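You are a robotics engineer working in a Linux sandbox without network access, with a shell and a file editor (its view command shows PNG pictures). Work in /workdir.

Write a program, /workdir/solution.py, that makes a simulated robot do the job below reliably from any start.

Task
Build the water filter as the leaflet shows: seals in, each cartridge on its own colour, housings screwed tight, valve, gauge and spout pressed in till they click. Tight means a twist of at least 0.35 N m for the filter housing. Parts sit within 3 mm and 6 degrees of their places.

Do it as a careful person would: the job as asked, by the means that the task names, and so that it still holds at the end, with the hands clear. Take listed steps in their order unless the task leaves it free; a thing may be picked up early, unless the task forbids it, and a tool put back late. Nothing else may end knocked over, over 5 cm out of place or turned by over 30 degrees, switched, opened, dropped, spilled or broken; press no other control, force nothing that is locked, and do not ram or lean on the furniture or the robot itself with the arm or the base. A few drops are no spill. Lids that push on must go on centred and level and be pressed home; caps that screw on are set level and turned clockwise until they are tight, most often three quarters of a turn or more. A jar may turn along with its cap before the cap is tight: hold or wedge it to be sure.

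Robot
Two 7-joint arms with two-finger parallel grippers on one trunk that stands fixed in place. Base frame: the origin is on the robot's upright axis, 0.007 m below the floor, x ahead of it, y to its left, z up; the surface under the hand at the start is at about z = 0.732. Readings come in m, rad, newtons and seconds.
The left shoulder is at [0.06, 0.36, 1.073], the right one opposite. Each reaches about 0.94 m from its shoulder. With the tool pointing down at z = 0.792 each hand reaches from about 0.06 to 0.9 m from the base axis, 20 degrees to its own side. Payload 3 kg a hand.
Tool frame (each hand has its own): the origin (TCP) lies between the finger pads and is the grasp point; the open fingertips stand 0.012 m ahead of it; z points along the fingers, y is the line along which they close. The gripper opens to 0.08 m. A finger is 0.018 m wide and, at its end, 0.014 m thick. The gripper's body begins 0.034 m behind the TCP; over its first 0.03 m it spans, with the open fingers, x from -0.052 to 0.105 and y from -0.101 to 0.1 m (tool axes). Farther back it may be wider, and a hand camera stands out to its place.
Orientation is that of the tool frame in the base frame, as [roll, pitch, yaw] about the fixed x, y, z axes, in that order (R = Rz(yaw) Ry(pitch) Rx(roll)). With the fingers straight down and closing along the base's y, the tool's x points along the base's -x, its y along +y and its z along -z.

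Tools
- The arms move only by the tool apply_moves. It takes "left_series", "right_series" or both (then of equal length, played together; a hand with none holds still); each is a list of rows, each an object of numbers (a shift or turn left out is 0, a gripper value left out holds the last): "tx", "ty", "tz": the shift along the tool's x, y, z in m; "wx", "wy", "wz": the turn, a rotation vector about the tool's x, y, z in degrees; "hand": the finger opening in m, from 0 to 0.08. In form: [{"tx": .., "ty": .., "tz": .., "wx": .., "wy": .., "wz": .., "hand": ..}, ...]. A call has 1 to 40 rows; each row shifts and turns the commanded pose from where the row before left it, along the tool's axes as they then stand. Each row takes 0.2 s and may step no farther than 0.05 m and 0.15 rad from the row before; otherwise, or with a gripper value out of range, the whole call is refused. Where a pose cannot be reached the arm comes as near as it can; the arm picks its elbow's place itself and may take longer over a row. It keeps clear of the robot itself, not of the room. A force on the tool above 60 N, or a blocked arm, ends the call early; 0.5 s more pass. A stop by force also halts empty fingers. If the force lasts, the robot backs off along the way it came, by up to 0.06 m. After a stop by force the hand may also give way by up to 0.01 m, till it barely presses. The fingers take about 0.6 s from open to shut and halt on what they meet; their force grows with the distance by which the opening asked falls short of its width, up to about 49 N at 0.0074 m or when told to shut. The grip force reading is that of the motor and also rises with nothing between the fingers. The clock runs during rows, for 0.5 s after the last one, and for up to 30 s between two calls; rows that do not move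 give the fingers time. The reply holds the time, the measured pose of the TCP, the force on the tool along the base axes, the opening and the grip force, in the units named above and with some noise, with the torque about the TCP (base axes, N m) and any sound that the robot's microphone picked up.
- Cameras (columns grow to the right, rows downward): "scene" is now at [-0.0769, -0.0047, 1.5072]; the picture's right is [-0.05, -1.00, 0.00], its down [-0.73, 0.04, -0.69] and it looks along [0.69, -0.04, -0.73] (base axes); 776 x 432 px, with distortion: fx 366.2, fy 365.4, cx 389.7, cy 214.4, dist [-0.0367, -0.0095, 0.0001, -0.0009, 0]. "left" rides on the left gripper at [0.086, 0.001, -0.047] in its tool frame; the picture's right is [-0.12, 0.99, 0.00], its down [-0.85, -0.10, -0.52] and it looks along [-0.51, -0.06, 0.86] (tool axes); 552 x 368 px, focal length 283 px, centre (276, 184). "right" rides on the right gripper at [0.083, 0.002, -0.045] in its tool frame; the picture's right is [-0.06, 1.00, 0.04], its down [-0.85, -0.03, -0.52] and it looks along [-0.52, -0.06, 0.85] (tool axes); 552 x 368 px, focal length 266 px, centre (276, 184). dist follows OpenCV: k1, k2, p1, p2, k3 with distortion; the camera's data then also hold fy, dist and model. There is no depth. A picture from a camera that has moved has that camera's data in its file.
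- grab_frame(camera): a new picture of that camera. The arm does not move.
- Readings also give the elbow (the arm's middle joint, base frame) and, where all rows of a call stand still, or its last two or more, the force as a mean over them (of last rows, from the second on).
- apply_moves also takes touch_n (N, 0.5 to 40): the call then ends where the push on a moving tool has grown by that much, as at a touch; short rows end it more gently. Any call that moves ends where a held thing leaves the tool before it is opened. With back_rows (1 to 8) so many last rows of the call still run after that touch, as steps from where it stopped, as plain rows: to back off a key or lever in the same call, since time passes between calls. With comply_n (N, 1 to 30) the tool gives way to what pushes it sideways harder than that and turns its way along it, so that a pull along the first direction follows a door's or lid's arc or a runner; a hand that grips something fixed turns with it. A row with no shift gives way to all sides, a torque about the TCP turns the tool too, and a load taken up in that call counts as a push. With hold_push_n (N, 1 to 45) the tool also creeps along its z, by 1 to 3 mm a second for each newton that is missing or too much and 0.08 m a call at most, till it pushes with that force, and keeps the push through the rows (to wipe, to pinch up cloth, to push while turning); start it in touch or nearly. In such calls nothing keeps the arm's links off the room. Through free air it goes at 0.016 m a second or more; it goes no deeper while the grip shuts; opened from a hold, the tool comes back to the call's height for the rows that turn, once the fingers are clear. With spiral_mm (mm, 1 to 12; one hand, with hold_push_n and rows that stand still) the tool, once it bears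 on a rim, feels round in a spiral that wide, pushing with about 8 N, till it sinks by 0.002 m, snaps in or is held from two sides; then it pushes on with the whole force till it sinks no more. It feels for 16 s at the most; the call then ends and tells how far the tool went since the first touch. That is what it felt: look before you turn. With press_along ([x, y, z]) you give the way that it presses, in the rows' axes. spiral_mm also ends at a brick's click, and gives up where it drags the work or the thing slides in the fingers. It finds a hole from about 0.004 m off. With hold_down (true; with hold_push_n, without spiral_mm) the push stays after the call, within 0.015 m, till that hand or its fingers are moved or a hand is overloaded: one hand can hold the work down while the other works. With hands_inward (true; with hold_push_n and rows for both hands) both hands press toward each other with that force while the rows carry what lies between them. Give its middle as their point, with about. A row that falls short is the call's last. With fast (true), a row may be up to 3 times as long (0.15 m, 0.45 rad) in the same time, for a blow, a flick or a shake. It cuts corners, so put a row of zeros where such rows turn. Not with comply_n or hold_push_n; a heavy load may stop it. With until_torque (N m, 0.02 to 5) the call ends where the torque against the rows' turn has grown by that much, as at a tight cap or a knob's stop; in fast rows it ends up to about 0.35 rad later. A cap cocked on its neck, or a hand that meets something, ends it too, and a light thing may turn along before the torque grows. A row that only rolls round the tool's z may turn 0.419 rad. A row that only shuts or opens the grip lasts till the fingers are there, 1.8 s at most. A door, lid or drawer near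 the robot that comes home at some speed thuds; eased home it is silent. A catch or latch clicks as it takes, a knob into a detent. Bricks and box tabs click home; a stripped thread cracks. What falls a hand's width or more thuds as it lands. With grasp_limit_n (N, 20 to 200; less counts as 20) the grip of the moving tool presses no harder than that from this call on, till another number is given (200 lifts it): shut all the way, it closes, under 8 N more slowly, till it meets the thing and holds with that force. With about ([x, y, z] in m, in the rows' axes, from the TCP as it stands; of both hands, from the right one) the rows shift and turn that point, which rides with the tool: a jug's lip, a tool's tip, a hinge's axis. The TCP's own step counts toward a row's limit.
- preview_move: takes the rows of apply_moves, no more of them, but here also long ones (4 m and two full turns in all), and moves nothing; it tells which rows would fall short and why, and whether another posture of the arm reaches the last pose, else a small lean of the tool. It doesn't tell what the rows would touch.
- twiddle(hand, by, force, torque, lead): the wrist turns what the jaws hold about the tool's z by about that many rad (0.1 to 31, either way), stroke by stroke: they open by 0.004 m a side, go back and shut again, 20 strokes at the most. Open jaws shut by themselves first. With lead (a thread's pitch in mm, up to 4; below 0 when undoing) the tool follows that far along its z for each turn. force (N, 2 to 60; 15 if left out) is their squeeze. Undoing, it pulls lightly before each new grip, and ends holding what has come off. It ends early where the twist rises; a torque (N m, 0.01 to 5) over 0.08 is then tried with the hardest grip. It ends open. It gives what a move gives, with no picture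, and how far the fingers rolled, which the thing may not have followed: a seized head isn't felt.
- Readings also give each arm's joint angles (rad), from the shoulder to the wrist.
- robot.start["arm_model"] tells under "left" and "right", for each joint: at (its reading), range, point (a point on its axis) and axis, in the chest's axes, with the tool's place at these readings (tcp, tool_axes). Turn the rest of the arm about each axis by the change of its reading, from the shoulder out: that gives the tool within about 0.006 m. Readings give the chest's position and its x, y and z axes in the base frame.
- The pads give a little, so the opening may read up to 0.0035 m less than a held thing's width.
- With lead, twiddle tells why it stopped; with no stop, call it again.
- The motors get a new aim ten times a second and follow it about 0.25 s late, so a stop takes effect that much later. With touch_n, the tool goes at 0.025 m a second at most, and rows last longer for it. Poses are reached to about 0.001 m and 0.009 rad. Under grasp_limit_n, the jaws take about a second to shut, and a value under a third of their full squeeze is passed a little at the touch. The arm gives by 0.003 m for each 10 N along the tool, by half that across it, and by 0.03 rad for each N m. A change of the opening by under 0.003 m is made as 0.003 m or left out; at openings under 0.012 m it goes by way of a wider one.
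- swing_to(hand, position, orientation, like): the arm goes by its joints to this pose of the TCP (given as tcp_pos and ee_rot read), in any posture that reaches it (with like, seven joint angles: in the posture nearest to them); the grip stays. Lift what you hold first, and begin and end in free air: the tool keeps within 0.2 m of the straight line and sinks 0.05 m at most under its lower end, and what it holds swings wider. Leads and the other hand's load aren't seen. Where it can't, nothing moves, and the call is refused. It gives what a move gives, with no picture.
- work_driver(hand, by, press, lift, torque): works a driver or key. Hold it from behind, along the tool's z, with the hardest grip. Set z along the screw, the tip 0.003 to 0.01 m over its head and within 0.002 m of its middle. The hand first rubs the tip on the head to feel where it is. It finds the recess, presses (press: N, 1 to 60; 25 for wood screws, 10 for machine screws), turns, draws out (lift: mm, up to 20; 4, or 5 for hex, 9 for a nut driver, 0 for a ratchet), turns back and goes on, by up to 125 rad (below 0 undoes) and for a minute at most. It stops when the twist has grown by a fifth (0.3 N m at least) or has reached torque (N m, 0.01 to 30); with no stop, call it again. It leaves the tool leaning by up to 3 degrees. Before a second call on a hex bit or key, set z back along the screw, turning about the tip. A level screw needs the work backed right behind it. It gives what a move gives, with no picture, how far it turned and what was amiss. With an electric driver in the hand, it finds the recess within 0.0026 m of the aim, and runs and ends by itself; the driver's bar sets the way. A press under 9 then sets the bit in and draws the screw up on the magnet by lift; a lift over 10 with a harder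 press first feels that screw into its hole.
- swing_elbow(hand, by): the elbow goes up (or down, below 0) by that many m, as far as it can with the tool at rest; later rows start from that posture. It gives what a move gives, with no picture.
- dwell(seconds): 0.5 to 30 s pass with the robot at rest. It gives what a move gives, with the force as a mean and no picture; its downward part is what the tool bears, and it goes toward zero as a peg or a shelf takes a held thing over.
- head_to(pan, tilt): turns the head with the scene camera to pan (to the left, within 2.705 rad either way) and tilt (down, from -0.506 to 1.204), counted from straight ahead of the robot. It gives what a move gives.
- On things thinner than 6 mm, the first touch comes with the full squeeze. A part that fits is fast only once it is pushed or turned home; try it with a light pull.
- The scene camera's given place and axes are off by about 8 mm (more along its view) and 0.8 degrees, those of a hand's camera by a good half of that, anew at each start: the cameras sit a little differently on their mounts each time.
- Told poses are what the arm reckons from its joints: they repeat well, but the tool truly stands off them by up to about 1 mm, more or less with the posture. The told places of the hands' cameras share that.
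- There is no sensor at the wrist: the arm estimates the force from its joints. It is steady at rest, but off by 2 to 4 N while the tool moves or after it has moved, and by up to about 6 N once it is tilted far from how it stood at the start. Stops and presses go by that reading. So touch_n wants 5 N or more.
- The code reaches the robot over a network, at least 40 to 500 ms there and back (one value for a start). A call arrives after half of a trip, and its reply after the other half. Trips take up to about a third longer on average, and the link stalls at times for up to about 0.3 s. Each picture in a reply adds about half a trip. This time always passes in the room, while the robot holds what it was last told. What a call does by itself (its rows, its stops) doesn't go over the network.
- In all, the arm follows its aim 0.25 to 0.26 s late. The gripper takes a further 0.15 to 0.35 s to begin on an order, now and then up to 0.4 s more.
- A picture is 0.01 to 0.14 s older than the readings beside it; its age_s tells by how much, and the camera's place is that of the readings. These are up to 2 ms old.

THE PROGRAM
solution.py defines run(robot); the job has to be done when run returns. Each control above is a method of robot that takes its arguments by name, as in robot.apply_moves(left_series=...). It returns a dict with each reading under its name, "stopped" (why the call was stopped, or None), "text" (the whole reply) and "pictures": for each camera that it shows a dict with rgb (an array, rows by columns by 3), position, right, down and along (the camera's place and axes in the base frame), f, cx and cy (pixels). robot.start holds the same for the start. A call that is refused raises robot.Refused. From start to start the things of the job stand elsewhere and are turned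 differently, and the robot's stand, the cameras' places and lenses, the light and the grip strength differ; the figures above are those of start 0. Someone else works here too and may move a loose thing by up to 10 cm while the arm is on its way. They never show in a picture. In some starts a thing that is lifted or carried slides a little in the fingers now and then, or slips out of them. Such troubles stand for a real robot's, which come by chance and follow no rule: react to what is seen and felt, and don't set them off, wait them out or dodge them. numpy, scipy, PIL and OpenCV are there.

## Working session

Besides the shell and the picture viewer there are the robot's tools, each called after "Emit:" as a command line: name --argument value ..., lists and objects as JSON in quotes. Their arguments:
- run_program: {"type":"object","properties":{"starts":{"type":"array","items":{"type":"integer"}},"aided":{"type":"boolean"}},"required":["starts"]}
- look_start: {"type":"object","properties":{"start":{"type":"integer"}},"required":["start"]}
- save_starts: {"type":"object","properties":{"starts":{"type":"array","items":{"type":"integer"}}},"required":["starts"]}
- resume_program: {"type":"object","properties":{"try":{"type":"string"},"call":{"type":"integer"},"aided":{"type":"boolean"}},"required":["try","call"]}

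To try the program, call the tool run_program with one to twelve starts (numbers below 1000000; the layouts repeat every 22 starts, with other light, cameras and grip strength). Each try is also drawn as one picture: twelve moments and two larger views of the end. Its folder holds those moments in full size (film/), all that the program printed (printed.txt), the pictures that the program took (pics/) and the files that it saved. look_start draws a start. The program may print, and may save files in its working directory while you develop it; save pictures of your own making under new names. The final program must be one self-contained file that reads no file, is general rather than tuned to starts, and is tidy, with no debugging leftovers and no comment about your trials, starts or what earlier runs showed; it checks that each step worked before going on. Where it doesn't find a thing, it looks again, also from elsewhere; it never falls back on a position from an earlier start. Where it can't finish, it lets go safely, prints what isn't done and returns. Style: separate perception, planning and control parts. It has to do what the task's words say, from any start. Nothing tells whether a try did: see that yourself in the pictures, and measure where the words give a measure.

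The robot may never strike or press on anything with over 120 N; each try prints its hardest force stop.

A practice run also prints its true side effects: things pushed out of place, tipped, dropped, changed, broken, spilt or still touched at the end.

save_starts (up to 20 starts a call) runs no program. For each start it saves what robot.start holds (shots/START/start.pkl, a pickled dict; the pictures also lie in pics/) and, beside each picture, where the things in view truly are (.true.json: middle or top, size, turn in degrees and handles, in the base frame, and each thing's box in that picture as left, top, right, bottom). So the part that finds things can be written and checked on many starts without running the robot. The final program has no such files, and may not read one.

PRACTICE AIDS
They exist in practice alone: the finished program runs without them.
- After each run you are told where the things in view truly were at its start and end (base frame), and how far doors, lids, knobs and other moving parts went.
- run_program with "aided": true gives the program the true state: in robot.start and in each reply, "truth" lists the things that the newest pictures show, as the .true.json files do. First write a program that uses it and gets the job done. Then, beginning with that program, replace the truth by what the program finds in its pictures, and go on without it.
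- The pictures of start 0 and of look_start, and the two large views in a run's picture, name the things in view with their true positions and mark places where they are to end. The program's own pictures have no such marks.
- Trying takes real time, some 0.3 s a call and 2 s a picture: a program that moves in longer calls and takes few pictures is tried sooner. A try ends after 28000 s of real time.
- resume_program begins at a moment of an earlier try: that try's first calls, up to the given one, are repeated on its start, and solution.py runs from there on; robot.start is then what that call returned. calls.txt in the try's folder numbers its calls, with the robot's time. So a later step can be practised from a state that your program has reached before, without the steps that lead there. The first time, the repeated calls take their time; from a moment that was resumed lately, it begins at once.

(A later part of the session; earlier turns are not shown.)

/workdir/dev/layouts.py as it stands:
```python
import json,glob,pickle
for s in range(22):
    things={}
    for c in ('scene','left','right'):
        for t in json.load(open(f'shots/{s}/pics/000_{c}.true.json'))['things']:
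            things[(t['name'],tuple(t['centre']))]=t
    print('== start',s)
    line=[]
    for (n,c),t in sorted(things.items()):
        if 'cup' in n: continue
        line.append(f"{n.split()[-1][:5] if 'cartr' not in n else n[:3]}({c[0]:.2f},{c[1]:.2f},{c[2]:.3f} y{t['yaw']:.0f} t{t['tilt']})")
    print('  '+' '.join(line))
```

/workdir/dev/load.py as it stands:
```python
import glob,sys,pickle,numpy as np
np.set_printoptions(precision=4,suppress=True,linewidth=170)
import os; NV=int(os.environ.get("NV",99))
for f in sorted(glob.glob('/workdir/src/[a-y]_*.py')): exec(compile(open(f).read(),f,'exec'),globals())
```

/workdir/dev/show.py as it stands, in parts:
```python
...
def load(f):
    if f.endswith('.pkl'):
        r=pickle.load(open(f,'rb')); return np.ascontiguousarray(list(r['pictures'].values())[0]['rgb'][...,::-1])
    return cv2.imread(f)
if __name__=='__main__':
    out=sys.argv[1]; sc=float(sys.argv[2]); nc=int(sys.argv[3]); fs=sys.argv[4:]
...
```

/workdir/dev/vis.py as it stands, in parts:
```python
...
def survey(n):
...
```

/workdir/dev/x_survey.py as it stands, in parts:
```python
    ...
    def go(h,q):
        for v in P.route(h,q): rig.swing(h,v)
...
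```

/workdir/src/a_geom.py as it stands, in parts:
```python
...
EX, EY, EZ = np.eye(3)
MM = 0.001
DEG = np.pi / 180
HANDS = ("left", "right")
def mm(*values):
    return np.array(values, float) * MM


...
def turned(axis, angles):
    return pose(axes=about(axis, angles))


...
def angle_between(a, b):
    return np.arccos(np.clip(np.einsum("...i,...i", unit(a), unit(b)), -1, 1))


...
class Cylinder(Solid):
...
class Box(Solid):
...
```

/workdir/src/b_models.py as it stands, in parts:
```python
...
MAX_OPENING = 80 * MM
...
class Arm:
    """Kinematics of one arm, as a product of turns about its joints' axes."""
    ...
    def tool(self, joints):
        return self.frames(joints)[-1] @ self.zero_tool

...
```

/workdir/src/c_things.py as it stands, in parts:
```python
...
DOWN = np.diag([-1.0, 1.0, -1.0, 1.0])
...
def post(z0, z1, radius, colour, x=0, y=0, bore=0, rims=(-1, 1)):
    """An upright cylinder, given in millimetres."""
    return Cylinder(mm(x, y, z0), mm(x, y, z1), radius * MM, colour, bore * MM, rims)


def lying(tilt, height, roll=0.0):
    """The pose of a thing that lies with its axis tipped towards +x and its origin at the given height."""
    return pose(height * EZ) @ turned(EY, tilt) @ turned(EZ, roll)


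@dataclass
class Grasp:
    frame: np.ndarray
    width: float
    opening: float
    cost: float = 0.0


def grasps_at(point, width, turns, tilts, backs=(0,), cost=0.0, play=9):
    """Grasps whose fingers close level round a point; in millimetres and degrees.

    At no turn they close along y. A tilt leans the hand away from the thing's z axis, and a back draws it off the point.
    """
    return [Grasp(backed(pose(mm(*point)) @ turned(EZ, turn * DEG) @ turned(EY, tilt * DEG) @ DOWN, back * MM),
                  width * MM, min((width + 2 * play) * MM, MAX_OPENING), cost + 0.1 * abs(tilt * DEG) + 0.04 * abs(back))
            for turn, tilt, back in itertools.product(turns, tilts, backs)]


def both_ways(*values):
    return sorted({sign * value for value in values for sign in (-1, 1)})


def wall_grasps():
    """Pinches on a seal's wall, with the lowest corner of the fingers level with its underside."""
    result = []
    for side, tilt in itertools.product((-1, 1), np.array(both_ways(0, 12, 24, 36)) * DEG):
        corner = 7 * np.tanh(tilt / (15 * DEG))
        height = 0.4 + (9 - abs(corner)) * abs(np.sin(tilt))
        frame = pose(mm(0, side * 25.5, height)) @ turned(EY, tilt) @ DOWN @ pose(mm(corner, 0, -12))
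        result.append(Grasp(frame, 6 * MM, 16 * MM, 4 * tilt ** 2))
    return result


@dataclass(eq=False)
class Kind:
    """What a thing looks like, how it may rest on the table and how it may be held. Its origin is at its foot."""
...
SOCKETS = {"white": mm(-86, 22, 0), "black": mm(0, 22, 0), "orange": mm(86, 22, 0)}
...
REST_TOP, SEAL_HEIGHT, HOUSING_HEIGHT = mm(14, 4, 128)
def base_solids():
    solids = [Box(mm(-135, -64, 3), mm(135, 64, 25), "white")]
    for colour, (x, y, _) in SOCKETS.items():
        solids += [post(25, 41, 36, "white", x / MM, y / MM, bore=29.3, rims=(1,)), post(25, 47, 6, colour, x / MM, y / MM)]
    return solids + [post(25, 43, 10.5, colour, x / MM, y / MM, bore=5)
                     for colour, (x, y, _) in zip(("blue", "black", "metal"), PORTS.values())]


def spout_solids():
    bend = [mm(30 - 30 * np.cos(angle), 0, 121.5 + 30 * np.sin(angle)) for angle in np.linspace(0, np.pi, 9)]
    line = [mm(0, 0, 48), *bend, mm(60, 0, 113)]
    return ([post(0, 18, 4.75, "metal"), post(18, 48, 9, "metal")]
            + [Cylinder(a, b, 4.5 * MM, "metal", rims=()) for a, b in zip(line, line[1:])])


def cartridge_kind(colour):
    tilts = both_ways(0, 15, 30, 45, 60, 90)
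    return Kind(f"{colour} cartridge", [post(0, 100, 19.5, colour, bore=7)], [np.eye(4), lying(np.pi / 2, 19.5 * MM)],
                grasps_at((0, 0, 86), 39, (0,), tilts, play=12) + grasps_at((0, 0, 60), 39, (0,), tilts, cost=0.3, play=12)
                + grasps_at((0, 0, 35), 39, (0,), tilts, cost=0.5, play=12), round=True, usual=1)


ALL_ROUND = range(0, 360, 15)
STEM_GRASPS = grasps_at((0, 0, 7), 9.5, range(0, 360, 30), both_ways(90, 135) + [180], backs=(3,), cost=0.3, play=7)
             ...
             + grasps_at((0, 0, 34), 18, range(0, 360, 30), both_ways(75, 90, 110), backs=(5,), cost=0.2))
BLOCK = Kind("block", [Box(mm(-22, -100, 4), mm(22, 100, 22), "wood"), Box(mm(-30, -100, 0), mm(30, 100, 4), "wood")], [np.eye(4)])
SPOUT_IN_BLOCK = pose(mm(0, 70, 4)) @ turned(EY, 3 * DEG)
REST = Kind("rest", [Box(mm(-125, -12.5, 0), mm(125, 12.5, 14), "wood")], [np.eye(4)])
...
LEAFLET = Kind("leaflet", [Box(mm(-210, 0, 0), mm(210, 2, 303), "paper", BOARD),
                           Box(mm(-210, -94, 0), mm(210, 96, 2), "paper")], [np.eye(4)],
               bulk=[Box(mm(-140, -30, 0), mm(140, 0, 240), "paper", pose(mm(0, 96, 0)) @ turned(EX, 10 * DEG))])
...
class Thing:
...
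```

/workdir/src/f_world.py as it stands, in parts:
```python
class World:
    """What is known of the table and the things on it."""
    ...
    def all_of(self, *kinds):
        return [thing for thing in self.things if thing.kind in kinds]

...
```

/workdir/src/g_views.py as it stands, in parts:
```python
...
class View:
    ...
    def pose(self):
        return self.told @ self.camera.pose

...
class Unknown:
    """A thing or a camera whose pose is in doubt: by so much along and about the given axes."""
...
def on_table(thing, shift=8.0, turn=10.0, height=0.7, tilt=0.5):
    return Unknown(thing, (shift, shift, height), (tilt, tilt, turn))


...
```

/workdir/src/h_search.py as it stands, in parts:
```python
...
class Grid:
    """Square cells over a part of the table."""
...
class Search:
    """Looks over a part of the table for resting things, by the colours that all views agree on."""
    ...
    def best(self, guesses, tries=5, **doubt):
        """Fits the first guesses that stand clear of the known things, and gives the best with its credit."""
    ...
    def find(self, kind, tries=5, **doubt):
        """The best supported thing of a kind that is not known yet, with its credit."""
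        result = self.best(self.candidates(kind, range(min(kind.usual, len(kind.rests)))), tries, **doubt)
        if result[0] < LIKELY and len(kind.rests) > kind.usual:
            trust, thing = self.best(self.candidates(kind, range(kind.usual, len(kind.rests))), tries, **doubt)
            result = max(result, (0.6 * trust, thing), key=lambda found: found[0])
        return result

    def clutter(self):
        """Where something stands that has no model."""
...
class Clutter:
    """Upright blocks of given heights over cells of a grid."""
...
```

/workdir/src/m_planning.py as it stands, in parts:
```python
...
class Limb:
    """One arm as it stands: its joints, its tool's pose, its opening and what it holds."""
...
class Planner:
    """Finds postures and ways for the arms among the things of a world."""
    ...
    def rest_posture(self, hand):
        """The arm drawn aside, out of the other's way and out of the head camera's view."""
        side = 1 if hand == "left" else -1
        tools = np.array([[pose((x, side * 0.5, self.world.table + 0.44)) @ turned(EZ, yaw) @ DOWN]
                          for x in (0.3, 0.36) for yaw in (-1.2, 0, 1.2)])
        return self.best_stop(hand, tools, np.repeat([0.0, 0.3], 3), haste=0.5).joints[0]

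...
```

View /workdir/start0/pics/000_scene.png

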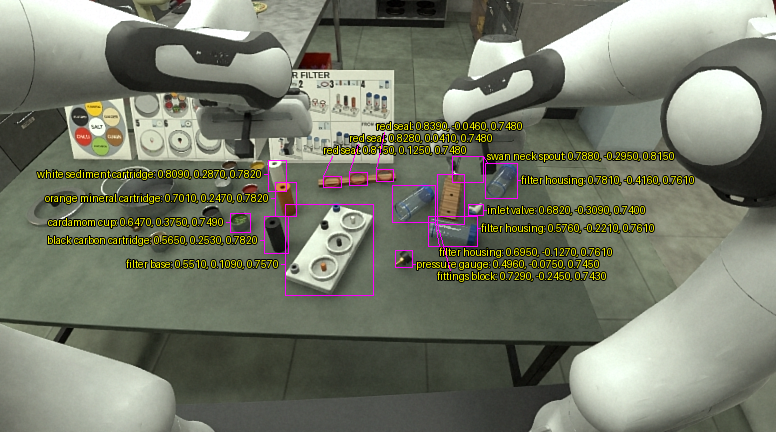

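```bash
cd /workdir && python dev/layouts.py | head -80; cat dev/xlib.py; ls runs | head -60
```

```text
== start 0
  bla(0.56,0.25,0.782 y-127 t0) base(0.55,0.11,0.757 y156 t0) housi(0.58,-0.22,0.761 y-19 t90) housi(0.69,-0.13,0.761 y43 t90) housi(0.78,-0.42,0.761 y54 t90) block(0.73,-0.24,0.743 y-107 t0) valve(0.68,-0.31,0.740 y-130 t90) ora(0.70,0.25,0.782 y111 t0) gauge(0.50,-0.07,0.745 y140 t66) seal(0.81,0.12,0.748 y16 t0) seal(0.83,0.04,0.748 y-172 t0) seal(0.84,-0.05,0.748 y169 t0) spout(0.79,-0.29,0.815 y-107 t3) whi(0.81,0.29,0.782 y-25 t0)
== start 1
  bla(0.72,0.34,0.767 y-125 t0) base(0.54,0.08,0.742 y6 t0) housi(0.43,0.26,0.781 y-160 t0) housi(0.44,-0.20,0.745 y81 t90) housi(0.48,-0.11,0.745 y98 t90) block(0.69,-0.21,0.728 y-109 t0) valve(0.60,-0.24,0.724 y98 t90) ora(0.73,-0.07,0.767 y159 t0) gauge(0.84,-0.18,0.729 y101 t66) seal(0.77,0.00,0.733 y179 t0) seal(0.78,0.10,0.733 y172 t0) seal(0.79,0.17,0.733 y-174 t0) spout(0.74,-0.26,0.799 y-109 t3) whi(0.67,0.29,0.767 y157 t0)
== start 2
  bla(0.72,0.39,0.784 y-147 t0) base(0.57,0.21,0.759 y-119 t0) housi(0.48,0.01,0.762 y-79 t90) housi(0.54,-0.18,0.762 y3 t90) housi(0.76,-0.18,0.762 y58 t90) block(0.76,-0.11,0.745 y-97 t0) valve(0.75,-0.06,0.744 y69 t90) ora(0.81,0.37,0.784 y-50 t0) gauge(0.75,0.02,0.747 y33 t66) seal(0.75,0.11,0.750 y-21 t0) seal(0.77,0.20,0.750 y-4 t0) seal(0.79,0.28,0.750 y154 t0) spout(0.82,-0.15,0.817 y-97 t3) whi(0.55,0.43,0.784 y-177 t0)
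== start 3
  bla(0.85,-0.01,0.782 y67 t0) base(0.53,-0.20,0.757 y174 t0) housi(0.64,-0.00,0.796 y147 t0) housi(0.72,-0.39,0.760 y-130 t90) housi(0.80,-0.53,0.760 y-29 t90) block(0.64,-0.48,0.743 y-113 t0) valve(0.61,-0.56,0.740 y-94 t90) ora(0.61,-0.32,0.782 y-133 t0) gauge(0.46,-0.36,0.745 y-2 t66) seal(0.76,-0.25,0.748 y-17 t0) seal(0.78,-0.17,0.748 y-17 t0) seal(0.81,-0.09,0.748 y-17 t0) spout(0.69,-0.53,0.815 y-113 t3) whi(0.71,0.03,0.782 y-141 t0)
== start 4
  bla(0.72,0.06,0.781 y33 t0) base(0.66,-0.16,0.756 y-89 t0) housi(0.46,-0.41,0.760 y-4 t90) housi(0.57,-0.34,0.760 y44 t90) housi(0.76,-0.37,0.760 y-107 t90) valve(0.69,-0.45,0.739 y-97 t90) ora(0.54,-0.04,0.781 y24 t0) gauge(0.51,-0.53,0.749 y-114 t92) seal(0.81,-0.24,0.747 y10 t0) seal(0.81,-0.16,0.747 y-1 t0) seal(0.83,-0.07,0.747 y-168 t0) spout(0.78,-0.57,0.814 y-103 t3) whi(0.82,0.04,0.781 y112 t0)
== start 5
  bla(0.59,0.22,0.781 y123 t0) base(0.56,0.06,0.756 y-170 t0) housi(0.49,-0.09,0.760 y124 t90) housi(0.63,-0.22,0.760 y88 t90) housi(0.84,-0.17,0.760 y-164 t90) valve(0.77,-0.41,0.739 y27 t90) ora(0.71,0.23,0.781 y-135 t0) gauge(0.68,-0.11,0.744 y132 t66) seal(0.74,0.14,0.747 y30 t0) seal(0.78,0.06,0.747 y-174 t0) seal(0.81,-0.01,0.747 y-158 t0) spout(0.84,-0.33,0.814 y-81 t3) whi(0.78,0.20,0.781 y-83 t0)
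== start 6
  bla(0.44,0.01,0.768 y-37 t0) base(0.63,-0.11,0.743 y-108 t0) housi(0.39,-0.31,0.746 y-90 t90) housi(0.46,-0.17,0.746 y5 t90) housi(0.58,-0.56,0.746 y-104 t90) block(0.68,-0.41,0.729 y-94 t0) valve(0.66,-0.32,0.726 y-95 t90) ora(0.55,0.14,0.768 y-153 t0) gauge(0.56,-0.32,0.731 y-73 t66) seal(0.72,-0.20,0.734 y145 t0) seal(0.75,-0.12,0.734 y-28 t0) seal(0.78,-0.04,0.734 y-35 t0) rest(0.74,-0.13,0.725 y-112 t0) spout(0.74,-0.44,0.801 y-94 t3) whi(0.70,0.06,0.768 y111 t0)
== start 7
  bla(0.81,-0.20,0.779 y144 t0) base(0.71,-0.17,0.754 y78 t0) housi(0.39,0.17,0.757 y-78 t90) housi(0.63,0.30,0.757 y99 t90) housi(0.85,-0.07,0.757 y9 t90) block(0.57,0.15,0.740 y108 t0) valve(0.74,0.10,0.737 y-90 t90) leafl(0.40,-0.14,0.862 y93 t0) ora(0.58,-0.35,0.779 y-11 t0) gauge(0.82,0.09,0.742 y-59 t66) seal(0.57,-0.10,0.745 y-11 t0) seal(0.57,-0.27,0.745 y-2 t0) seal(0.57,-0.19,0.745 y-172 t0) rest(0.57,-0.19,0.736 y91 t0) spout(0.50,0.15,0.812 y108 t3) whi(0.46,-0.43,0.779 y79 t0)
== start 8
  bla(0.93,-0.35,0.781 y39 t0) base(0.72,-0.17,0.756 y88 t0) housi(0.42,0.15,0.759 y-94 t90) housi(0.69,0.28,0.759 y-58 t90) housi(0.79,0.04,0.759 y97 t90) block(0.65,0.14,0.742 y102 t0) valve(0.64,0.07,0.739 y-72 t90) leafl(0.42,-0.18,0.864 y95 t0) ora(0.59,-0.33,0.781 y5 t0) gauge(0.50,0.24,0.744 y-105 t65) seal(0.56,-0.06,0.747 y177 t0) seal(0.58,-0.15,0.747 y-7 t0) seal(0.61,-0.24,0.747 y-155 t0) spout(0.58,0.15,0.814 y102 t3) whi(0.88,-0.10,0.781 y-63 t0)
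== start 9
  bla(0.78,-0.40,0.782 y16 t0) base(0.71,-0.17,0.757 y97 t0) housi(0.57,0.03,0.760 y124 t90) housi(0.68,0.32,0.760 y-131 t90) housi(0.81,0.12,0.760 y159 t90) block(0.56,0.14,0.743 y93 t0) valve(0.41,0.14,0.739 y19 t90) leafl(0.39,-0.16,0.864 y90 t0) ora(0.57,-0.34,0.782 y117 t0) gauge(0.67,0.06,0.744 y101 t66) seal(0.57,-0.24,0.748 y-23 t0) seal(0.58,-0.15,0.748 y-170 t0) seal(0.58,-0.07,0.748 y6 t0) rest(0.58,-0.15,0.739 y85 t0) spout(0.49,0.17,0.814 y93 t3) whi(0.86,-0.27,0.782 y172 t0)
== start 10
  bla(0.86,-0.15,0.767 y41 t0) base(0.59,0.01,0.742 y-14 t0) housi(0.70,0.15,0.781 y175 t0) housi(0.78,-0.13,0.746 y-9 t90) housi(0.95,-0.21,0.746 y-105 t90) valve(0.71,-0.23,0.725 y165 t90) ora(0.70,0.27,0.767 y149 t0) gauge(0.65,-0.16,0.734 y-25 t92) seal(0.77,0.21,0.733 y-155 t0) seal(0.77,0.12,0.733 y-152 t0) seal(0.79,0.04,0.733 y-11 t0) spout(0.83,-0.30,0.800 y-74 t3) whi(0.54,0.22,0.767 y165 t0)
== start 11
  bla(0.71,-0.12,0.767 y96 t0) base(0.53,0.08,0.742 y-12 t0) housi(0.51,-0.11,0.746 y108 t90) housi(0.53,0.29,0.781 y175 t0) housi(0.87,-0.17,0.746 y32 t90) block(0.64,-0.22,0.728 y-125 t0) valve(0.52,-0.05,0.725 y-162 t90) ora(0.72,0.33,0.767 y117 t0) gauge(0.77,-0.19,0.730 y-127 t66) seal(0.71,0.05,0.733 y-172 t0) seal(0.73,0.14,0.733 y-43 t0) seal(0.75,0.21,0.733 y3 t0) spout(0.68,-0.29,0.800 y-125 t3) whi(0.80,0.11,0.767 y-126 t0)
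== start 12
  bla(0.77,-0.27,0.784 y-88 t0) base(0.45,-0.04,0.759 y-93 t0) housi(0.49,-0.33,0.762 y-129 t90) housi(0.67,-0.23,0.762 y-170 t90) housi(0.72,0.19,0.798 y-176 t0) block(0.67,-0.41,0.745 y-90 t0) valve(0.66,-0.09,0.741 y-98 t90) ora(0.67,0.09,0.784 y166 t0) gauge(0.56,-0.27,0.746 y-140 t66) seal(0.72,-0.04,0.750 y144 t0) seal(0.76,0.03,0.750 y-13 t0) seal(0.80,0.11,0.750 y-12 t0) spout(0.73,-0.45,0.816 y-90 t3) whi(0.60,0.18,0.784 y-81 t0)
== start 13
  bla(0.94,-0.16,0.783 y-109 t0) base(0.79,-0.05,0.758 y121 t0) housi(0.58,0.08,0.797 y16 t0) housi(0.69,0.11,0.762 y120 t90) housi(0.90,0.18,0.762 y78 t90) block(0.64,0.22,0.744 y94 t0) valve(0.66,0.32,0.741 y-148 t90) leafl(0.54,-0.25,0.866 y106 t0) ora(0.74,-0.26,0.783 y31 t0) gauge(0.75,0.28,0.746 y151 t66) seal(0.62,-0.02,0.749 y-168 t0) seal(0.66,-0.10,0.749 y-119 t0) seal(0.70,-0.18,0.749 y32 t0) rest(0.66,-0.10,0.740 y117 t0) spout(0.57,0.25,0.816 y94 t3) whi(0.92,0.10,0.783 y178 t0)
== start 14
  bla(0.74,0.17,0.785 y155 t0) base(0.49,-0.03,0.760 y-55 t0) housi(0.52,0.20,0.799 y174 t0) housi(0.66,-0.45,0.763 y-151 t90) housi(0.69,-0.18,0.763 y-9 t90) block(0.72,-0.32,0.746 y-92 t0) valve(0.78,-0.20,0.743 y64 t90) ora(0.60,-0.24,0.785 y-178 t0) gauge(0.48,-0.26,0.748 y2 t66) seal(0.76,0.09,0.751 y-174 t0) seal(0.78,0.00,0.751 y18 t0) seal(0.80,-0.08,0.751 y-145 t0) spout(0.79,-0.35,0.818 y-92 t3) whi(0.65,0.20,0.785 y-59 t0)
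== start 15
  bla(0.56,0.19,0.779 y76 t0) base(0.54,0.06,0.754 y18 t0) housi(0.46,-0.28,0.757 y48 t90) housi(0.59,-0.10,0.757 y99 t90) housi(0.74,-0.20,0.757 y73 t90) block(0.70,-0.28,0.740 y-93 t0) valve(0.69,-0.36,0.737 y43 t90) ora(0.69,0.25,0.779 y-83 t0) gauge(0.57,-0.20,0.742 y-44 t66) seal(0.74,0.06,0.745 y-33 t0) seal(0.74,-0.10,0.745 y-167 t0) seal(0.74,-0.01,0.745 y-165 t0) spout(0.77,-0.32,0.812 y-93 t3) whi(0.59,0.28,0.779 y-166 t0)
== start 16
  bla(0.52,-0.34,0.768 y-94 t0) base(0.79,-0.29,0.743 y3 t0) housi(0.31,0.12,0.746 y171 t90) housi(0.69,-0.03,0.746 y40 t90) housi(0.84,0.03,0.746 y-136 t90) block(0.59,0.10,0.729 y108 t0) valve(0.74,0.21,0.725 y-115 t90) ora(0.67,-0.41,0.768 y-137 t0) gauge(0.69,-0.15,0.731 y-163 t65) seal(0.55,-0.18,0.734 y37 t0) seal(0.58,-0.27,0.734 y-129 t0) seal(0.61,-0.34,0.734 y6 t0) rest(0.58,-0.26,0.725 y110 t0) spout(0.52,0.11,0.800 y108 t3) whi(0.80,-0.42,0.768 y-172 t0)
== start 17
  bla(0.44,0.29,0.777 y-145 t0) base(0.68,0.19,0.752 y-84 t0) housi(0.49,0.11,0.755 y157 t90) housi(0.50,-0.06,0.755 y18 t90) housi(0.63,-0.04,0.755 y58 t90) valve(0.86,-0.23,0.735 y56 t90) ora(0.62,0.38,0.777 y32 t0) gauge(0.79,-0.00,0.740 y-56 t65) seal(0.79,0.30,0.743 y29 t0) seal(0.80,0.22,0.743 y166 t0) seal(0.80,0.14,0.743 y-9 t0) spout(0.91,-0.09,0.810 y-69 t3) whi(0.82,0.48,0.777 y7 t0)
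== start 18
  bla(0.75,0.28,0.766 y26 t0) base(0.48,0.16,0.741 y-17 t0) housi(0.44,-0.26,0.744 y-77 t90) housi(0.63,-0.05,0.744 y70 t90) housi(0.82,-0.10,0.780 y152 t0) block(0.68,-0.19,0.727 y-90 t0) valve(0.42,-0.03,0.724 y-168 t90) ora(0.67,0.33,0.766 y112 t0) gauge(0.74,-0.09,0.729 y-68 t66) seal(0.71,0.01,0.732 y-166 t0) seal(0.71,0.10,0.732 y-22 t0) seal(0.72,0.19,0.732 y-15 t0) spout(0.75,-0.22,0.799 y-90 t3) whi(0.59,0.33,0.766 y53 t0)
== start 19
  bla(0.88,0.04,0.769 y151 t0) base(0.76,-0.08,0.744 y118 t0) housi(0.53,0.35,0.747 y106 t90) housi(0.69,0.13,0.747 y107 t90) housi(0.93,0.12,0.747 y-92 t90) block(0.62,0.22,0.730 y95 t0) valve(0.86,0.22,0.727 y-118 t90) leafl(0.47,-0.15,0.852 y99 t0) ora(0.68,-0.30,0.769 y-179 t0) gauge(0.57,0.11,0.732 y18 t66) seal(0.58,-0.01,0.735 y-153 t0) seal(0.60,-0.10,0.735 y7 t0) seal(0.62,-0.17,0.735 y22 t0) rest(0.60,-0.10,0.726 y103 t0) spout(0.55,0.24,0.802 y95 t3) whi(0.76,-0.27,0.769 y164 t0)
== start 20
  bla(0.64,-0.29,0.774 y-179 t0) base(0.88,-0.16,0.749 y-77 t0) housi(0.38,0.09,0.752 y-117 t90) housi(0.63,-0.07,0.752 y39 t90) housi(0.75,0.07,0.752 y174 t90) block(0.57,0.07,0.735 y110 t0) valve(0.48,-0.04,0.732 y-55 t90) ora(0.70,-0.17,0.774 y78 t0) gauge(0.67,0.19,0.737 y-111 t66) seal(0.53,-0.15,0.740 y-167 t0) seal(0.54,-0.23,0.740 y15 t0) seal(0.55,-0.32,0.740 y177 t0) spout(0.50,0.08,0.807 y110 t3) whi(0.52,-0.41,0.774 y55 t0)
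== start 21
  bla(0.54,0.27,0.775 y-173 t0) base(0.43,0.06,0.750 y79 t0) housi(0.39,-0.20,0.753 y-55 t90) housi(0.59,0.03,0.753 y41 t90) housi(0.60,0.14,0.753 y-155 t90) block(0.72,-0.18,0.736 y-112 t0) valve(0.51,-0.33,0.732 y-68 t90) ora(0.76,0.23,0.775 y49 t0) gauge(0.55,-0.17,0.737 y-173 t66) seal(0.74,-0.06,0.741 y-167 t0) seal(0.75,0.11,0.741 y165 t0) seal(0.75,0.03,0.741 y17 t0) spout(0.77,-0.23,0.807 y-112 t3) whi(0.66,0.27,0.775 y3 t0)
import numpy as np, pickle, time, os
from scipy.spatial.transform import Rotation as Rot
def pose(r,h): return np.array(r[h+'_tcp_pos']), Rot.from_euler('xyz',r[h+'_ee_rot']).as_matrix()
def rows_to(p0,R0,p1,R1,step=0.045,ang=0.14):
    rv=Rot.from_matrix(R0.T@R1).as_rotvec()
    n=int(max(1,np.ceil(np.linalg.norm(p1-p0)/step),np.ceil(np.linalg.norm(rv)/ang)))
    rows=[];R=R0
    for i in range(n):
        t=R.T@(p1-p0)/n; w=np.degrees(rv/n)
        rows.append(dict(tx=t[0],ty=t[1],tz=t[2],wx=w[0],wy=w[1],wz=w[2])); R=R@Rot.from_rotvec(rv/n).as_matrix()
    return [{k:float(v) for k,v in r.items()} for r in rows]
def down(yaw=0,pitch=0):
    return Rot.from_euler('z',yaw,degrees=True).as_matrix()@Rot.from_euler('y',-pitch,degrees=True).as_matrix()@np.diag([-1.,1,-1])
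class X:
    def __init__(s,robot):
        s.r=robot; s.last=robot.start; s.n=0
        s.cam={}
        for h in('left','right'):
            if h in robot.start['pictures']:
                p,R=pose(robot.start,h); c=robot.start['pictures'][h]
                s.cam[h]=(R.T@(c['position']-p),R.T@np.array([c['right'],c['down'],c['along']]).T)
    def go(s,h,p,R=None,step=0.045,quiet=False,**kw):
        p0,R0=pose(s.last,h)
        if R is None: R=R0
        rows=rows_to(p0,R0,np.array(p,float),R,step)
        while rows:
            t=time.time()
            s.last=s.r.apply_moves(**{h+'_series':rows[:40]},**kw); rows=rows[40:]
        q,Q=pose(s.last,h)
        if not quiet: print(h,'at',q,'err mm',np.round((q-p)*1e3,1),'deg',np.round(np.degrees(Rot.from_matrix(Q@R.T).as_rotvec()),2),'stop',s.last['stopped'],'F',s.last[h+'_contact_force'],'q',s.last[h+'_joint angles'],list(s.last['pictures']),round(time.time()-t,1))
        return s.last
    def grip(s,h,w,**kw):
        s.last=s.r.apply_moves(**{h+'_series':[{'hand':w}]},**kw); print('grip',w,s.last[h+'_width'],s.last[h+'_grip_force']); return s.last
    def view(s,h,target,dist,R,name):
        cp,cR=s.cam[h]
        cpos=np.array(target)-dist*(R@cR[:,2])
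        s.go(h,cpos-R@cp,R); return s.snap(h,name)
    def snap(s,h,name):
        r=s.r.grab_frame(camera=h); 
        pickle.dump(r,open(name+'.pkl','wb')); return r
import sys; sys.path.insert(0,'/workdir/src')
import meas as M
from kin0 import Arm
from a_geom import *
from a_geom import pose as mkpose
def pose(r,h): return np.array(r[h+'_tcp_pos']), Rot.from_euler('xyz',r[h+'_ee_rot']).as_matrix()
BASE=[Box((-.135,-.064,0.003),(.135,.064,.025),1)]
for k in(-1,0,1): BASE+=[upright(.025,.041,.036,1,(k*.086,.022),bore=.0293,rims=(1,)),upright(.025,.047,.006,1,(k*.086,.022))]
for x_ in(-.115,-.043,.115): BASE+=[upright(.025,.043,.0105,1,(x_,-.044),bore=.005)]
class Y(X):
    def __init__(s,robot):
        super().__init__(robot); s.arms=None
        if 'arm_model' in robot.start: s.arms={h:Arm(robot.start,h) for h in HANDS}
        else:
            st=pickle.load(open('/workdir/shots/11/start.pkl','rb')); s.arms={h:Arm(st,h) for h in HANDS}
    def swing(s,h,p,R,q0=None):
        q0=np.array(s.last[h+'_joint angles']) if q0 is None else np.array(q0)
        q,e=s.arms[h].ik(np.array(p),R,q0); q=q[0]
        if e[0]>1e-3: print('IK err',e)
        s.last=s.r.swing_to(hand=h,position=[float(v) for v in p],orientation=[float(v) for v in Rot.from_matrix(R).as_euler('xyz')],like=[float(v) for v in q])
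        if s.last['stopped']: print('swing stopped',s.last['stopped'])
    def look(s,h,target,dist,R,name):
        cp,cR=s.cam[h]; s.swing(h,np.array(target)-dist*(R@cR[:,2])-R@cp,R); s.snap(h,name); return M.V(name+'.pkl')
    def truth(s,name,r=None):
        return [t for t in (r or s.last).get('truth',[]) if name in t['name']]
    def tr(s,name):
        print('   truth',[(t['name'],t['centre'],t['yaw'],t['tilt'],t['size']) for t in s.truth(name)])
    def mv(s,h,rows,**kw):
        s.last=s.r.apply_moves(**{h+'_series':rows},**kw); s.tell(h); return s.last
    def tell(s,h):
        r=s.last; extra=[l for l in r['text'].split('\n') if not l.startswith(('t:','left_','right_','chest','head pan','left joints','right joints'))]
        print(' ',h,r[h+'_tcp_pos'],'F',r[h+'_contact_force'],'T',r[h+'_ft_torque'],'w',r[h+'_width'],r[h+'_grip_force'],extra)
    def fitbase(s,h,t):
        c=np.array(t['centre']); vs=[s.look(h,c,.26,down(y,p),'b%s%d'%(h[0],i)) for i,(y,p) in enumerate([(-70,-5),(0,5),(70,-5)])]
        s.cams=getattr(s,'cams',{'left':np.zeros(6),'right':np.zeros(6)})
        x=M.fit(lambda p:(BASE,flat_pose(*p)),[c[0],c[1],c[2]-.025,t['yaw']*DEG],[.002,.002,.002,.02],vs,s.cams,True,Rs=(10,8,6,4,3,2,2),step=.00313)
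        print('base',x,np.degrees(x[3]),t['centre'],s.cams); return flat_pose(*x)
class Z(Y):
    def __init__(s,robot):
        super().__init__(robot); s.cmd={h:pose(robot.start,h) for h in HANDS}
    def swing(s,h,p,R,q0=None):
        super().swing(h,p,R,q0); s.cmd[h]=pose(s.last,h) if s.last['stopped'] else (np.array(p,float),R)
    def go(s,h,p,R=None,step=0.045,hand=None,**kw):
        p0,R0=s.cmd[h]; R=R0 if R is None else R; p=np.array(p,float)
        rows=rows_to(p0,R0,p,R,step)
        if hand is not None: rows[0]['hand']=hand
        while rows:
            s.last=s.r.apply_moves(**{h+'_series':rows[:40]},**kw); rows=rows[40:]
            if s.last['stopped']: break
        q,Q=pose(s.last,h); s.cmd[h]=(q,Q) if s.last['stopped'] or kw else (p,R)
        if s.last['stopped'] or kw or np.linalg.norm(q-p)>0.0012: print('  go err',np.round((q-p)*1e3,1),end=''); s.tell(h)
    def mv(s,h,rows,**kw):
        super().mv(h,rows,**kw)
        if kw or any(k!='hand' for r in rows for k in r): s.cmd[h]=pose(s.last,h)
    def snap(s,h,name):
        r=super().snap(h,name); s.last=dict(s.last,truth=r.get('truth',[])); return r
    def rel(s,h,name,label=''):
        p,R=pose(s.last,h); ts=s.truth(name)
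        if not ts: print('  none'); return
        t=min(ts,key=lambda t:np.linalg.norm(t['centre']-p))
        print('  ',label,name,'in tool mm',np.round(R.T@(t['centre']-p)*1e3,1),'at',t['centre'],'tilt',t['tilt'],'yaw',t['yaw'],t['size'],'w',s.last[h+'_width'],s.last[h+'_grip_force'],'F',s.last[h+'_contact_force'])
002_start1
004_start0
005_start0
006_start11
007_start18
008_start18
009_start18
010_start18
011_start18
012_start18
013_start18
015_start0
015_start7
016_start19
016_start7
017_start0
017_start1
017_start10
017_start2
017_start3
017_start4
017_start5
017_start6
017_start8
017_start9
018_start11
018_start12
018_start13
018_start14
018_start15
018_start16
018_start17
018_start18
018_start20
018_start21
```

```bash
cd /workdir
python - <<'EOF'
import re
p='/workdir/src/c_things.py'; s=open(p).read()
a=s.index('def grasps_at'); b=s.index('def both_ways')
s=s[:a]+'''def grasps_at(point, width, turns, tilts, short=0.0, cost=0.0, play=9):
    """Grasps whose fingers close level round a point; in millimetres and degrees.

    At no turn they close along y. A tilt leans the hand away from the thing's z axis, and it stays short of that axis.
    """
    return [Grasp(pose(mm(*point)) @ turned(EZ, turn * DEG) @ pose(np.sign(tilt) * short * MM * EX) @ turned(EY, tilt * DEG) @ DOWN,
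                  width * MM, min((width + 2 * play) * MM, MAX_OPENING), cost + 0.3 * abs(tilt * DEG))
            for turn, tilt in itertools.product(turns, tilts)]


'''+s[b:]
s=s.replace('''    opening: float
    cost: float = 0.0
''','''    opening: float
    cost: float = 0.0

    @property
    def tilt(self):
        return angle_between(self.frame[:3, 2], -EZ)

    @property
    def release(self):
        """The opening at which the fingers just let go."""
        return min(self.width + 7 * MM, MAX_OPENING)
''')
s=s.replace("@dataclass\nclass Grasp","@dataclass(eq=False)\nclass Grasp")
s=s.replace("height = 0.4 + (9","height = 0.8 + (9")
a=s.index('ALL_ROUND ='); b=s.index('BLOCK = Kind')
s=s[:a]+'''ALL_ROUND = range(0, 360, 30)
ANY_TILT = both_ways(0, 10, 20, 30, 42, 54, 66, 78, 90)
STEEP_TILT = both_ways(42, 54, 66, 78, 90, 105, 120)

BASE = Kind("base", base_solids(), [np.eye(4)],
            grasps_at((0, 22, 44), 72, [turn + flip for turn in both_ways(0, 15, 30) for flip in (0, 180)], both_ways(0, 12, 24, 36)))
SEAL = Kind("seal", [post(0, 4, 28.5, "red", bore=22.5)], [pose(REST_TOP * EZ), np.eye(4)], wall_grasps(), round=True)
CARTRIDGES = {colour: Kind(f"{colour} cartridge", [post(0, 100, 19.5, colour, bore=7)], [np.eye(4), lying(np.pi / 2, 19.5 * MM)],
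                           grasps_at((0, 0, 86), 39, (0,), ANY_TILT, play=12)
                           + grasps_at((0, 0, 60), 39, (0,), STEEP_TILT, cost=0.3, play=12), round=True, usual=1)
              for colour in SOCKETS}
HOUSING = Kind("housing", [post(108, 128, 29, "blue"), post(12, 15, 28.7, "blue", bore=27.5), post(0, 108, 28.5, "clear", rims=(-1,))],
               [lying(np.pi / 2, 28.7 * MM), np.eye(4), lying(np.pi, HOUSING_HEIGHT)],
               grasps_at((0, 0, 119), 58, (0,), ANY_TILT, short=2, play=11)
               + [grasp for height in (95, 70) for grasp in
                  grasps_at((0, 0, height), 57.4, (0,), STEEP_TILT, short=6, cost=0.2, play=11)], round=True)
VALVE = Kind("valve", [post(0, 18, 4.75, "white"), post(18, 45, 9, "white"), Box(mm(-16, -3.5, 46), mm(7, 3.5, 53), "blue"),
                       Cylinder(mm(-24, 0, 35), mm(-7, 0, 35), 5.5 * MM, "white", rims=(-1,))],
             [lying(np.pi / 2, 9 * MM, side * np.pi / 2) for side in (-1, 1)] + [lying(np.pi / 2, 9 * MM)],
             grasps_at((0, 0, 36), 18, (0, 180), ANY_TILT) + grasps_at((0, 0, 36), 18, (0, 180), STEEP_TILT, short=6.5, cost=0.2)
             + grasps_at((-7.5, 0, 36), 33, (90, 270), ANY_TILT, cost=0.2, play=7)
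             + grasps_at((-7.5, 0, 36), 33, (90, 270), STEEP_TILT, short=6.5, cost=0.3, play=7))
GAUGE = Kind("gauge", [post(25, 43, 17, "black"), post(43, 43.5, 15.3, "white", rims=(1,)), post(0, 18, 4.75, "brass"),
                       post(18, 25, 7.6, "brass")],
             [lying(66 * DEG, 4.3 * MM), lying(np.pi / 2, 17 * MM), lying(np.pi, 43.5 * MM)],
             grasps_at((0, 0, 36), 34, (0,), ANY_TILT + both_ways(105, 120, 135)), round=True)
SPOUT = Kind("spout", spout_solids(), [lying(np.pi / 2, 8 * MM, side * np.pi / 2) for side in (-1, 1)],
             grasps_at((0, 0, 127), 9, (0, 180), both_ways(0, 15, 30, 45))
             + grasps_at((0, 0, 112), 9, ALL_ROUND, STEEP_TILT, cost=0.4)
             + grasps_at((0, 0, 36), 18, ALL_ROUND, STEEP_TILT, short=7, cost=0.4))
'''+s[b:]
a=s.index('def cartridge_kind'); b=s.index('ALL_ROUND =')
s=s[:a]+s[b:]
open(p,'w').write(s)
EOF
cat > dev/worlds.py <<'EOF'
from vis import *
KINDS={k.name:k for k in [BASE,SEAL,HOUSING,VALVE,GAUGE,SPOUT,BLOCK,REST,LEAFLET,*CARTRIDGES.values()]}
def world(n):
    d=pickle.load(open(f'/workdir/data/w{n}.pkl','rb')); w=World(d['table']); w.things=[Thing(KINDS[k],p) for k,p in d['things']]
    w.clutter=Clutter(Grid((.22,-.95),(1.2,.95),.005),{}); w.clutter.gaps=d['gaps']
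    limbs={h:Limb(Arm(d['start'],h),np.array(d['start'][h+'_joint angles']),None,.08) for h in HANDS}
    P=Planner(w,limbs)
    for h,l in limbs.items(): l.joints=P.rest_posture(h); l.tool=l.arm.tool(l.joints)
    return w,P
if __name__=='__main__':
  for n in map(int,sys.argv[1:]):
    d,cams,views=survey(n); w=World(.727); lo,hi=(.22,-.95),(1.2,.95)
    s,base=Search(views,w,lo,hi).find(BASE,2,height=12)
    for r in (15,5): fit([on_table(base,15,8,12,.2)]+[Unknown(cams[h],3,.3) for h in HANDS],views,[],r*MM)
    w.table=base.pose[2,3]; w.things.append(base)
    for kind in (LEAFLET,BLOCK,SEAL,SEAL,SEAL,REST,HOUSING,HOUSING,HOUSING,*CARTRIDGES.values(),VALVE,GAUGE,SPOUT,LEAFLET):
        S=Search(views,w,*((lo,hi) if kind is LEAFLET else ((.25,-.72),(1.05,.65))))
        if kind is SPOUT: s,t=S.best([(1,Thing(SPOUT,w.all_of(BLOCK)[0].pose@turned(EZ,a)@SPOUT_IN_BLOCK)) for a in (0,np.pi)],tilt=3)
        else: s,t=S.find(kind,12 if 'black' in kind.name else 5)
        if t is not None and (kind is not LEAFLET or s>.28): w.things.append(t)
    w.clutter=Search(views,w,lo,hi).clutter()
    pickle.dump(dict(table=w.table,things=[(t.kind.name,t.pose) for t in w.things],gaps=w.clutter.gaps,start=d['start']),open(f'/workdir/data/w{n}.pkl','wb'))
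EOF
cd dev; export OMP_NUM_THREADS=1; (python worlds.py 0 1 2 3 4 5 6 7 8 9 10 & python worlds.py 11 12 13 14 15 16 17 18 19 20 21; wait); python -c "
from worlds import *
for k in KINDS.values(): print(k.name,len(k.holds),len(k.grasps),sorted({(round(g.frame[2,3]*1e3),round(np.degrees(g.tilt)*np.sign(g.frame[2,0]+1e-9))) for g in k.grasps}))
"
```

```text
base 70 52 [(44, -24), (44, -12), (44, 0), (44, 12), (44, 24), (44, 36)]
seal 14 14 [(13, 0), (14, -12), (14, 12), (15, -24), (15, 24), (16, -36), (16, 36)]
housing 45 28 [(70, -105), (70, -90), (70, -78), (70, 78), (70, 90), (70, 105), (95, -90), (95, -78), (95, 78), (95, 90), (95, 105), (119, -90), (119, -78), (119, -66), (119, -54), (119, -42), (119, -30), (119, -20), (119, -10), (119, 0), (119, 10), (119, 20), (119, 30), (119, 42), (119, 54), (119, 66), (119, 78), (119, 90)]
valve 124 124 [(36, -120), (36, -105), (36, -90), (36, -78), (36, -66), (36, -54), (36, -42), (36, -30), (36, -20), (36, -10), (36, 0), (36, 10), (36, 20), (36, 30), (36, 42), (36, 54), (36, 66), (36, 78), (36, 90), (36, 105), (36, 120)]
gauge 23 23 [(36, -135), (36, -120), (36, -105), (36, -90), (36, -78), (36, -66), (36, -54), (36, -42), (36, -30), (36, -20), (36, -10), (36, 0), (36, 10), (36, 20), (36, 30), (36, 42), (36, 54), (36, 66), (36, 78), (36, 90), (36, 105), (36, 120), (36, 135)]
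spout 350 223 [(36, -120), (36, -105), (36, -90), (36, -78), (36, -66), (36, -54), (36, 66), (36, 78), (36, 90), (36, 105), (36, 120), (112, -105), (112, -90), (112, -78), (112, -66), (112, -54), (112, -42), (112, 42), (112, 54), (112, 66), (112, 78), (112, 90), (112, 105), (112, 120), (127, -45), (127, -30), (127, -15), (127, 0), (127, 15), (127, 30), (127, 45)]
block 0 0 []
rest 0 0 []
leaflet 0 0 []
white cartridge 31 25 [(60, -105), (60, -90), (60, -78), (60, -66), (60, 66), (60, 78), (60, 90), (60, 105), (86, -90), (86, -78), (86, -66), (86, -54), (86, -42), (86, -30), (86, -20), (86, -10), (86, 0), (86, 10), (86, 20), (86, 30), (86, 42), (86, 54), (86, 66), (86, 78), (86, 90)]
black cartridge 31 25 [(60, -105), (60, -90), (60, -78), (60, -66), (60, 66), (60, 78), (60, 90), (60, 105), (86, -90), (86, -78), (86, -66), (86, -54), (86, -42), (86, -30), (86, -20), (86, -10), (86, 0), (86, 10), (86, 20), (86, 30), (86, 42), (86, 54), (86, 66), (86, 78), (86, 90)]
orange cartridge 31 25 [(60, -105), (60, -90), (60, -78), (60, -66), (60, 66), (60, 78), (60, 90), (60, 105), (86, -90), (86, -78), (86, -66), (86, -54), (86, -42), (86, -30), (86, -20), (86, -10), (86, 0), (86, 10), (86, 20), (86, 30), (86, 42), (86, 54), (86, 66), (86, 78), (86, 90)]
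```

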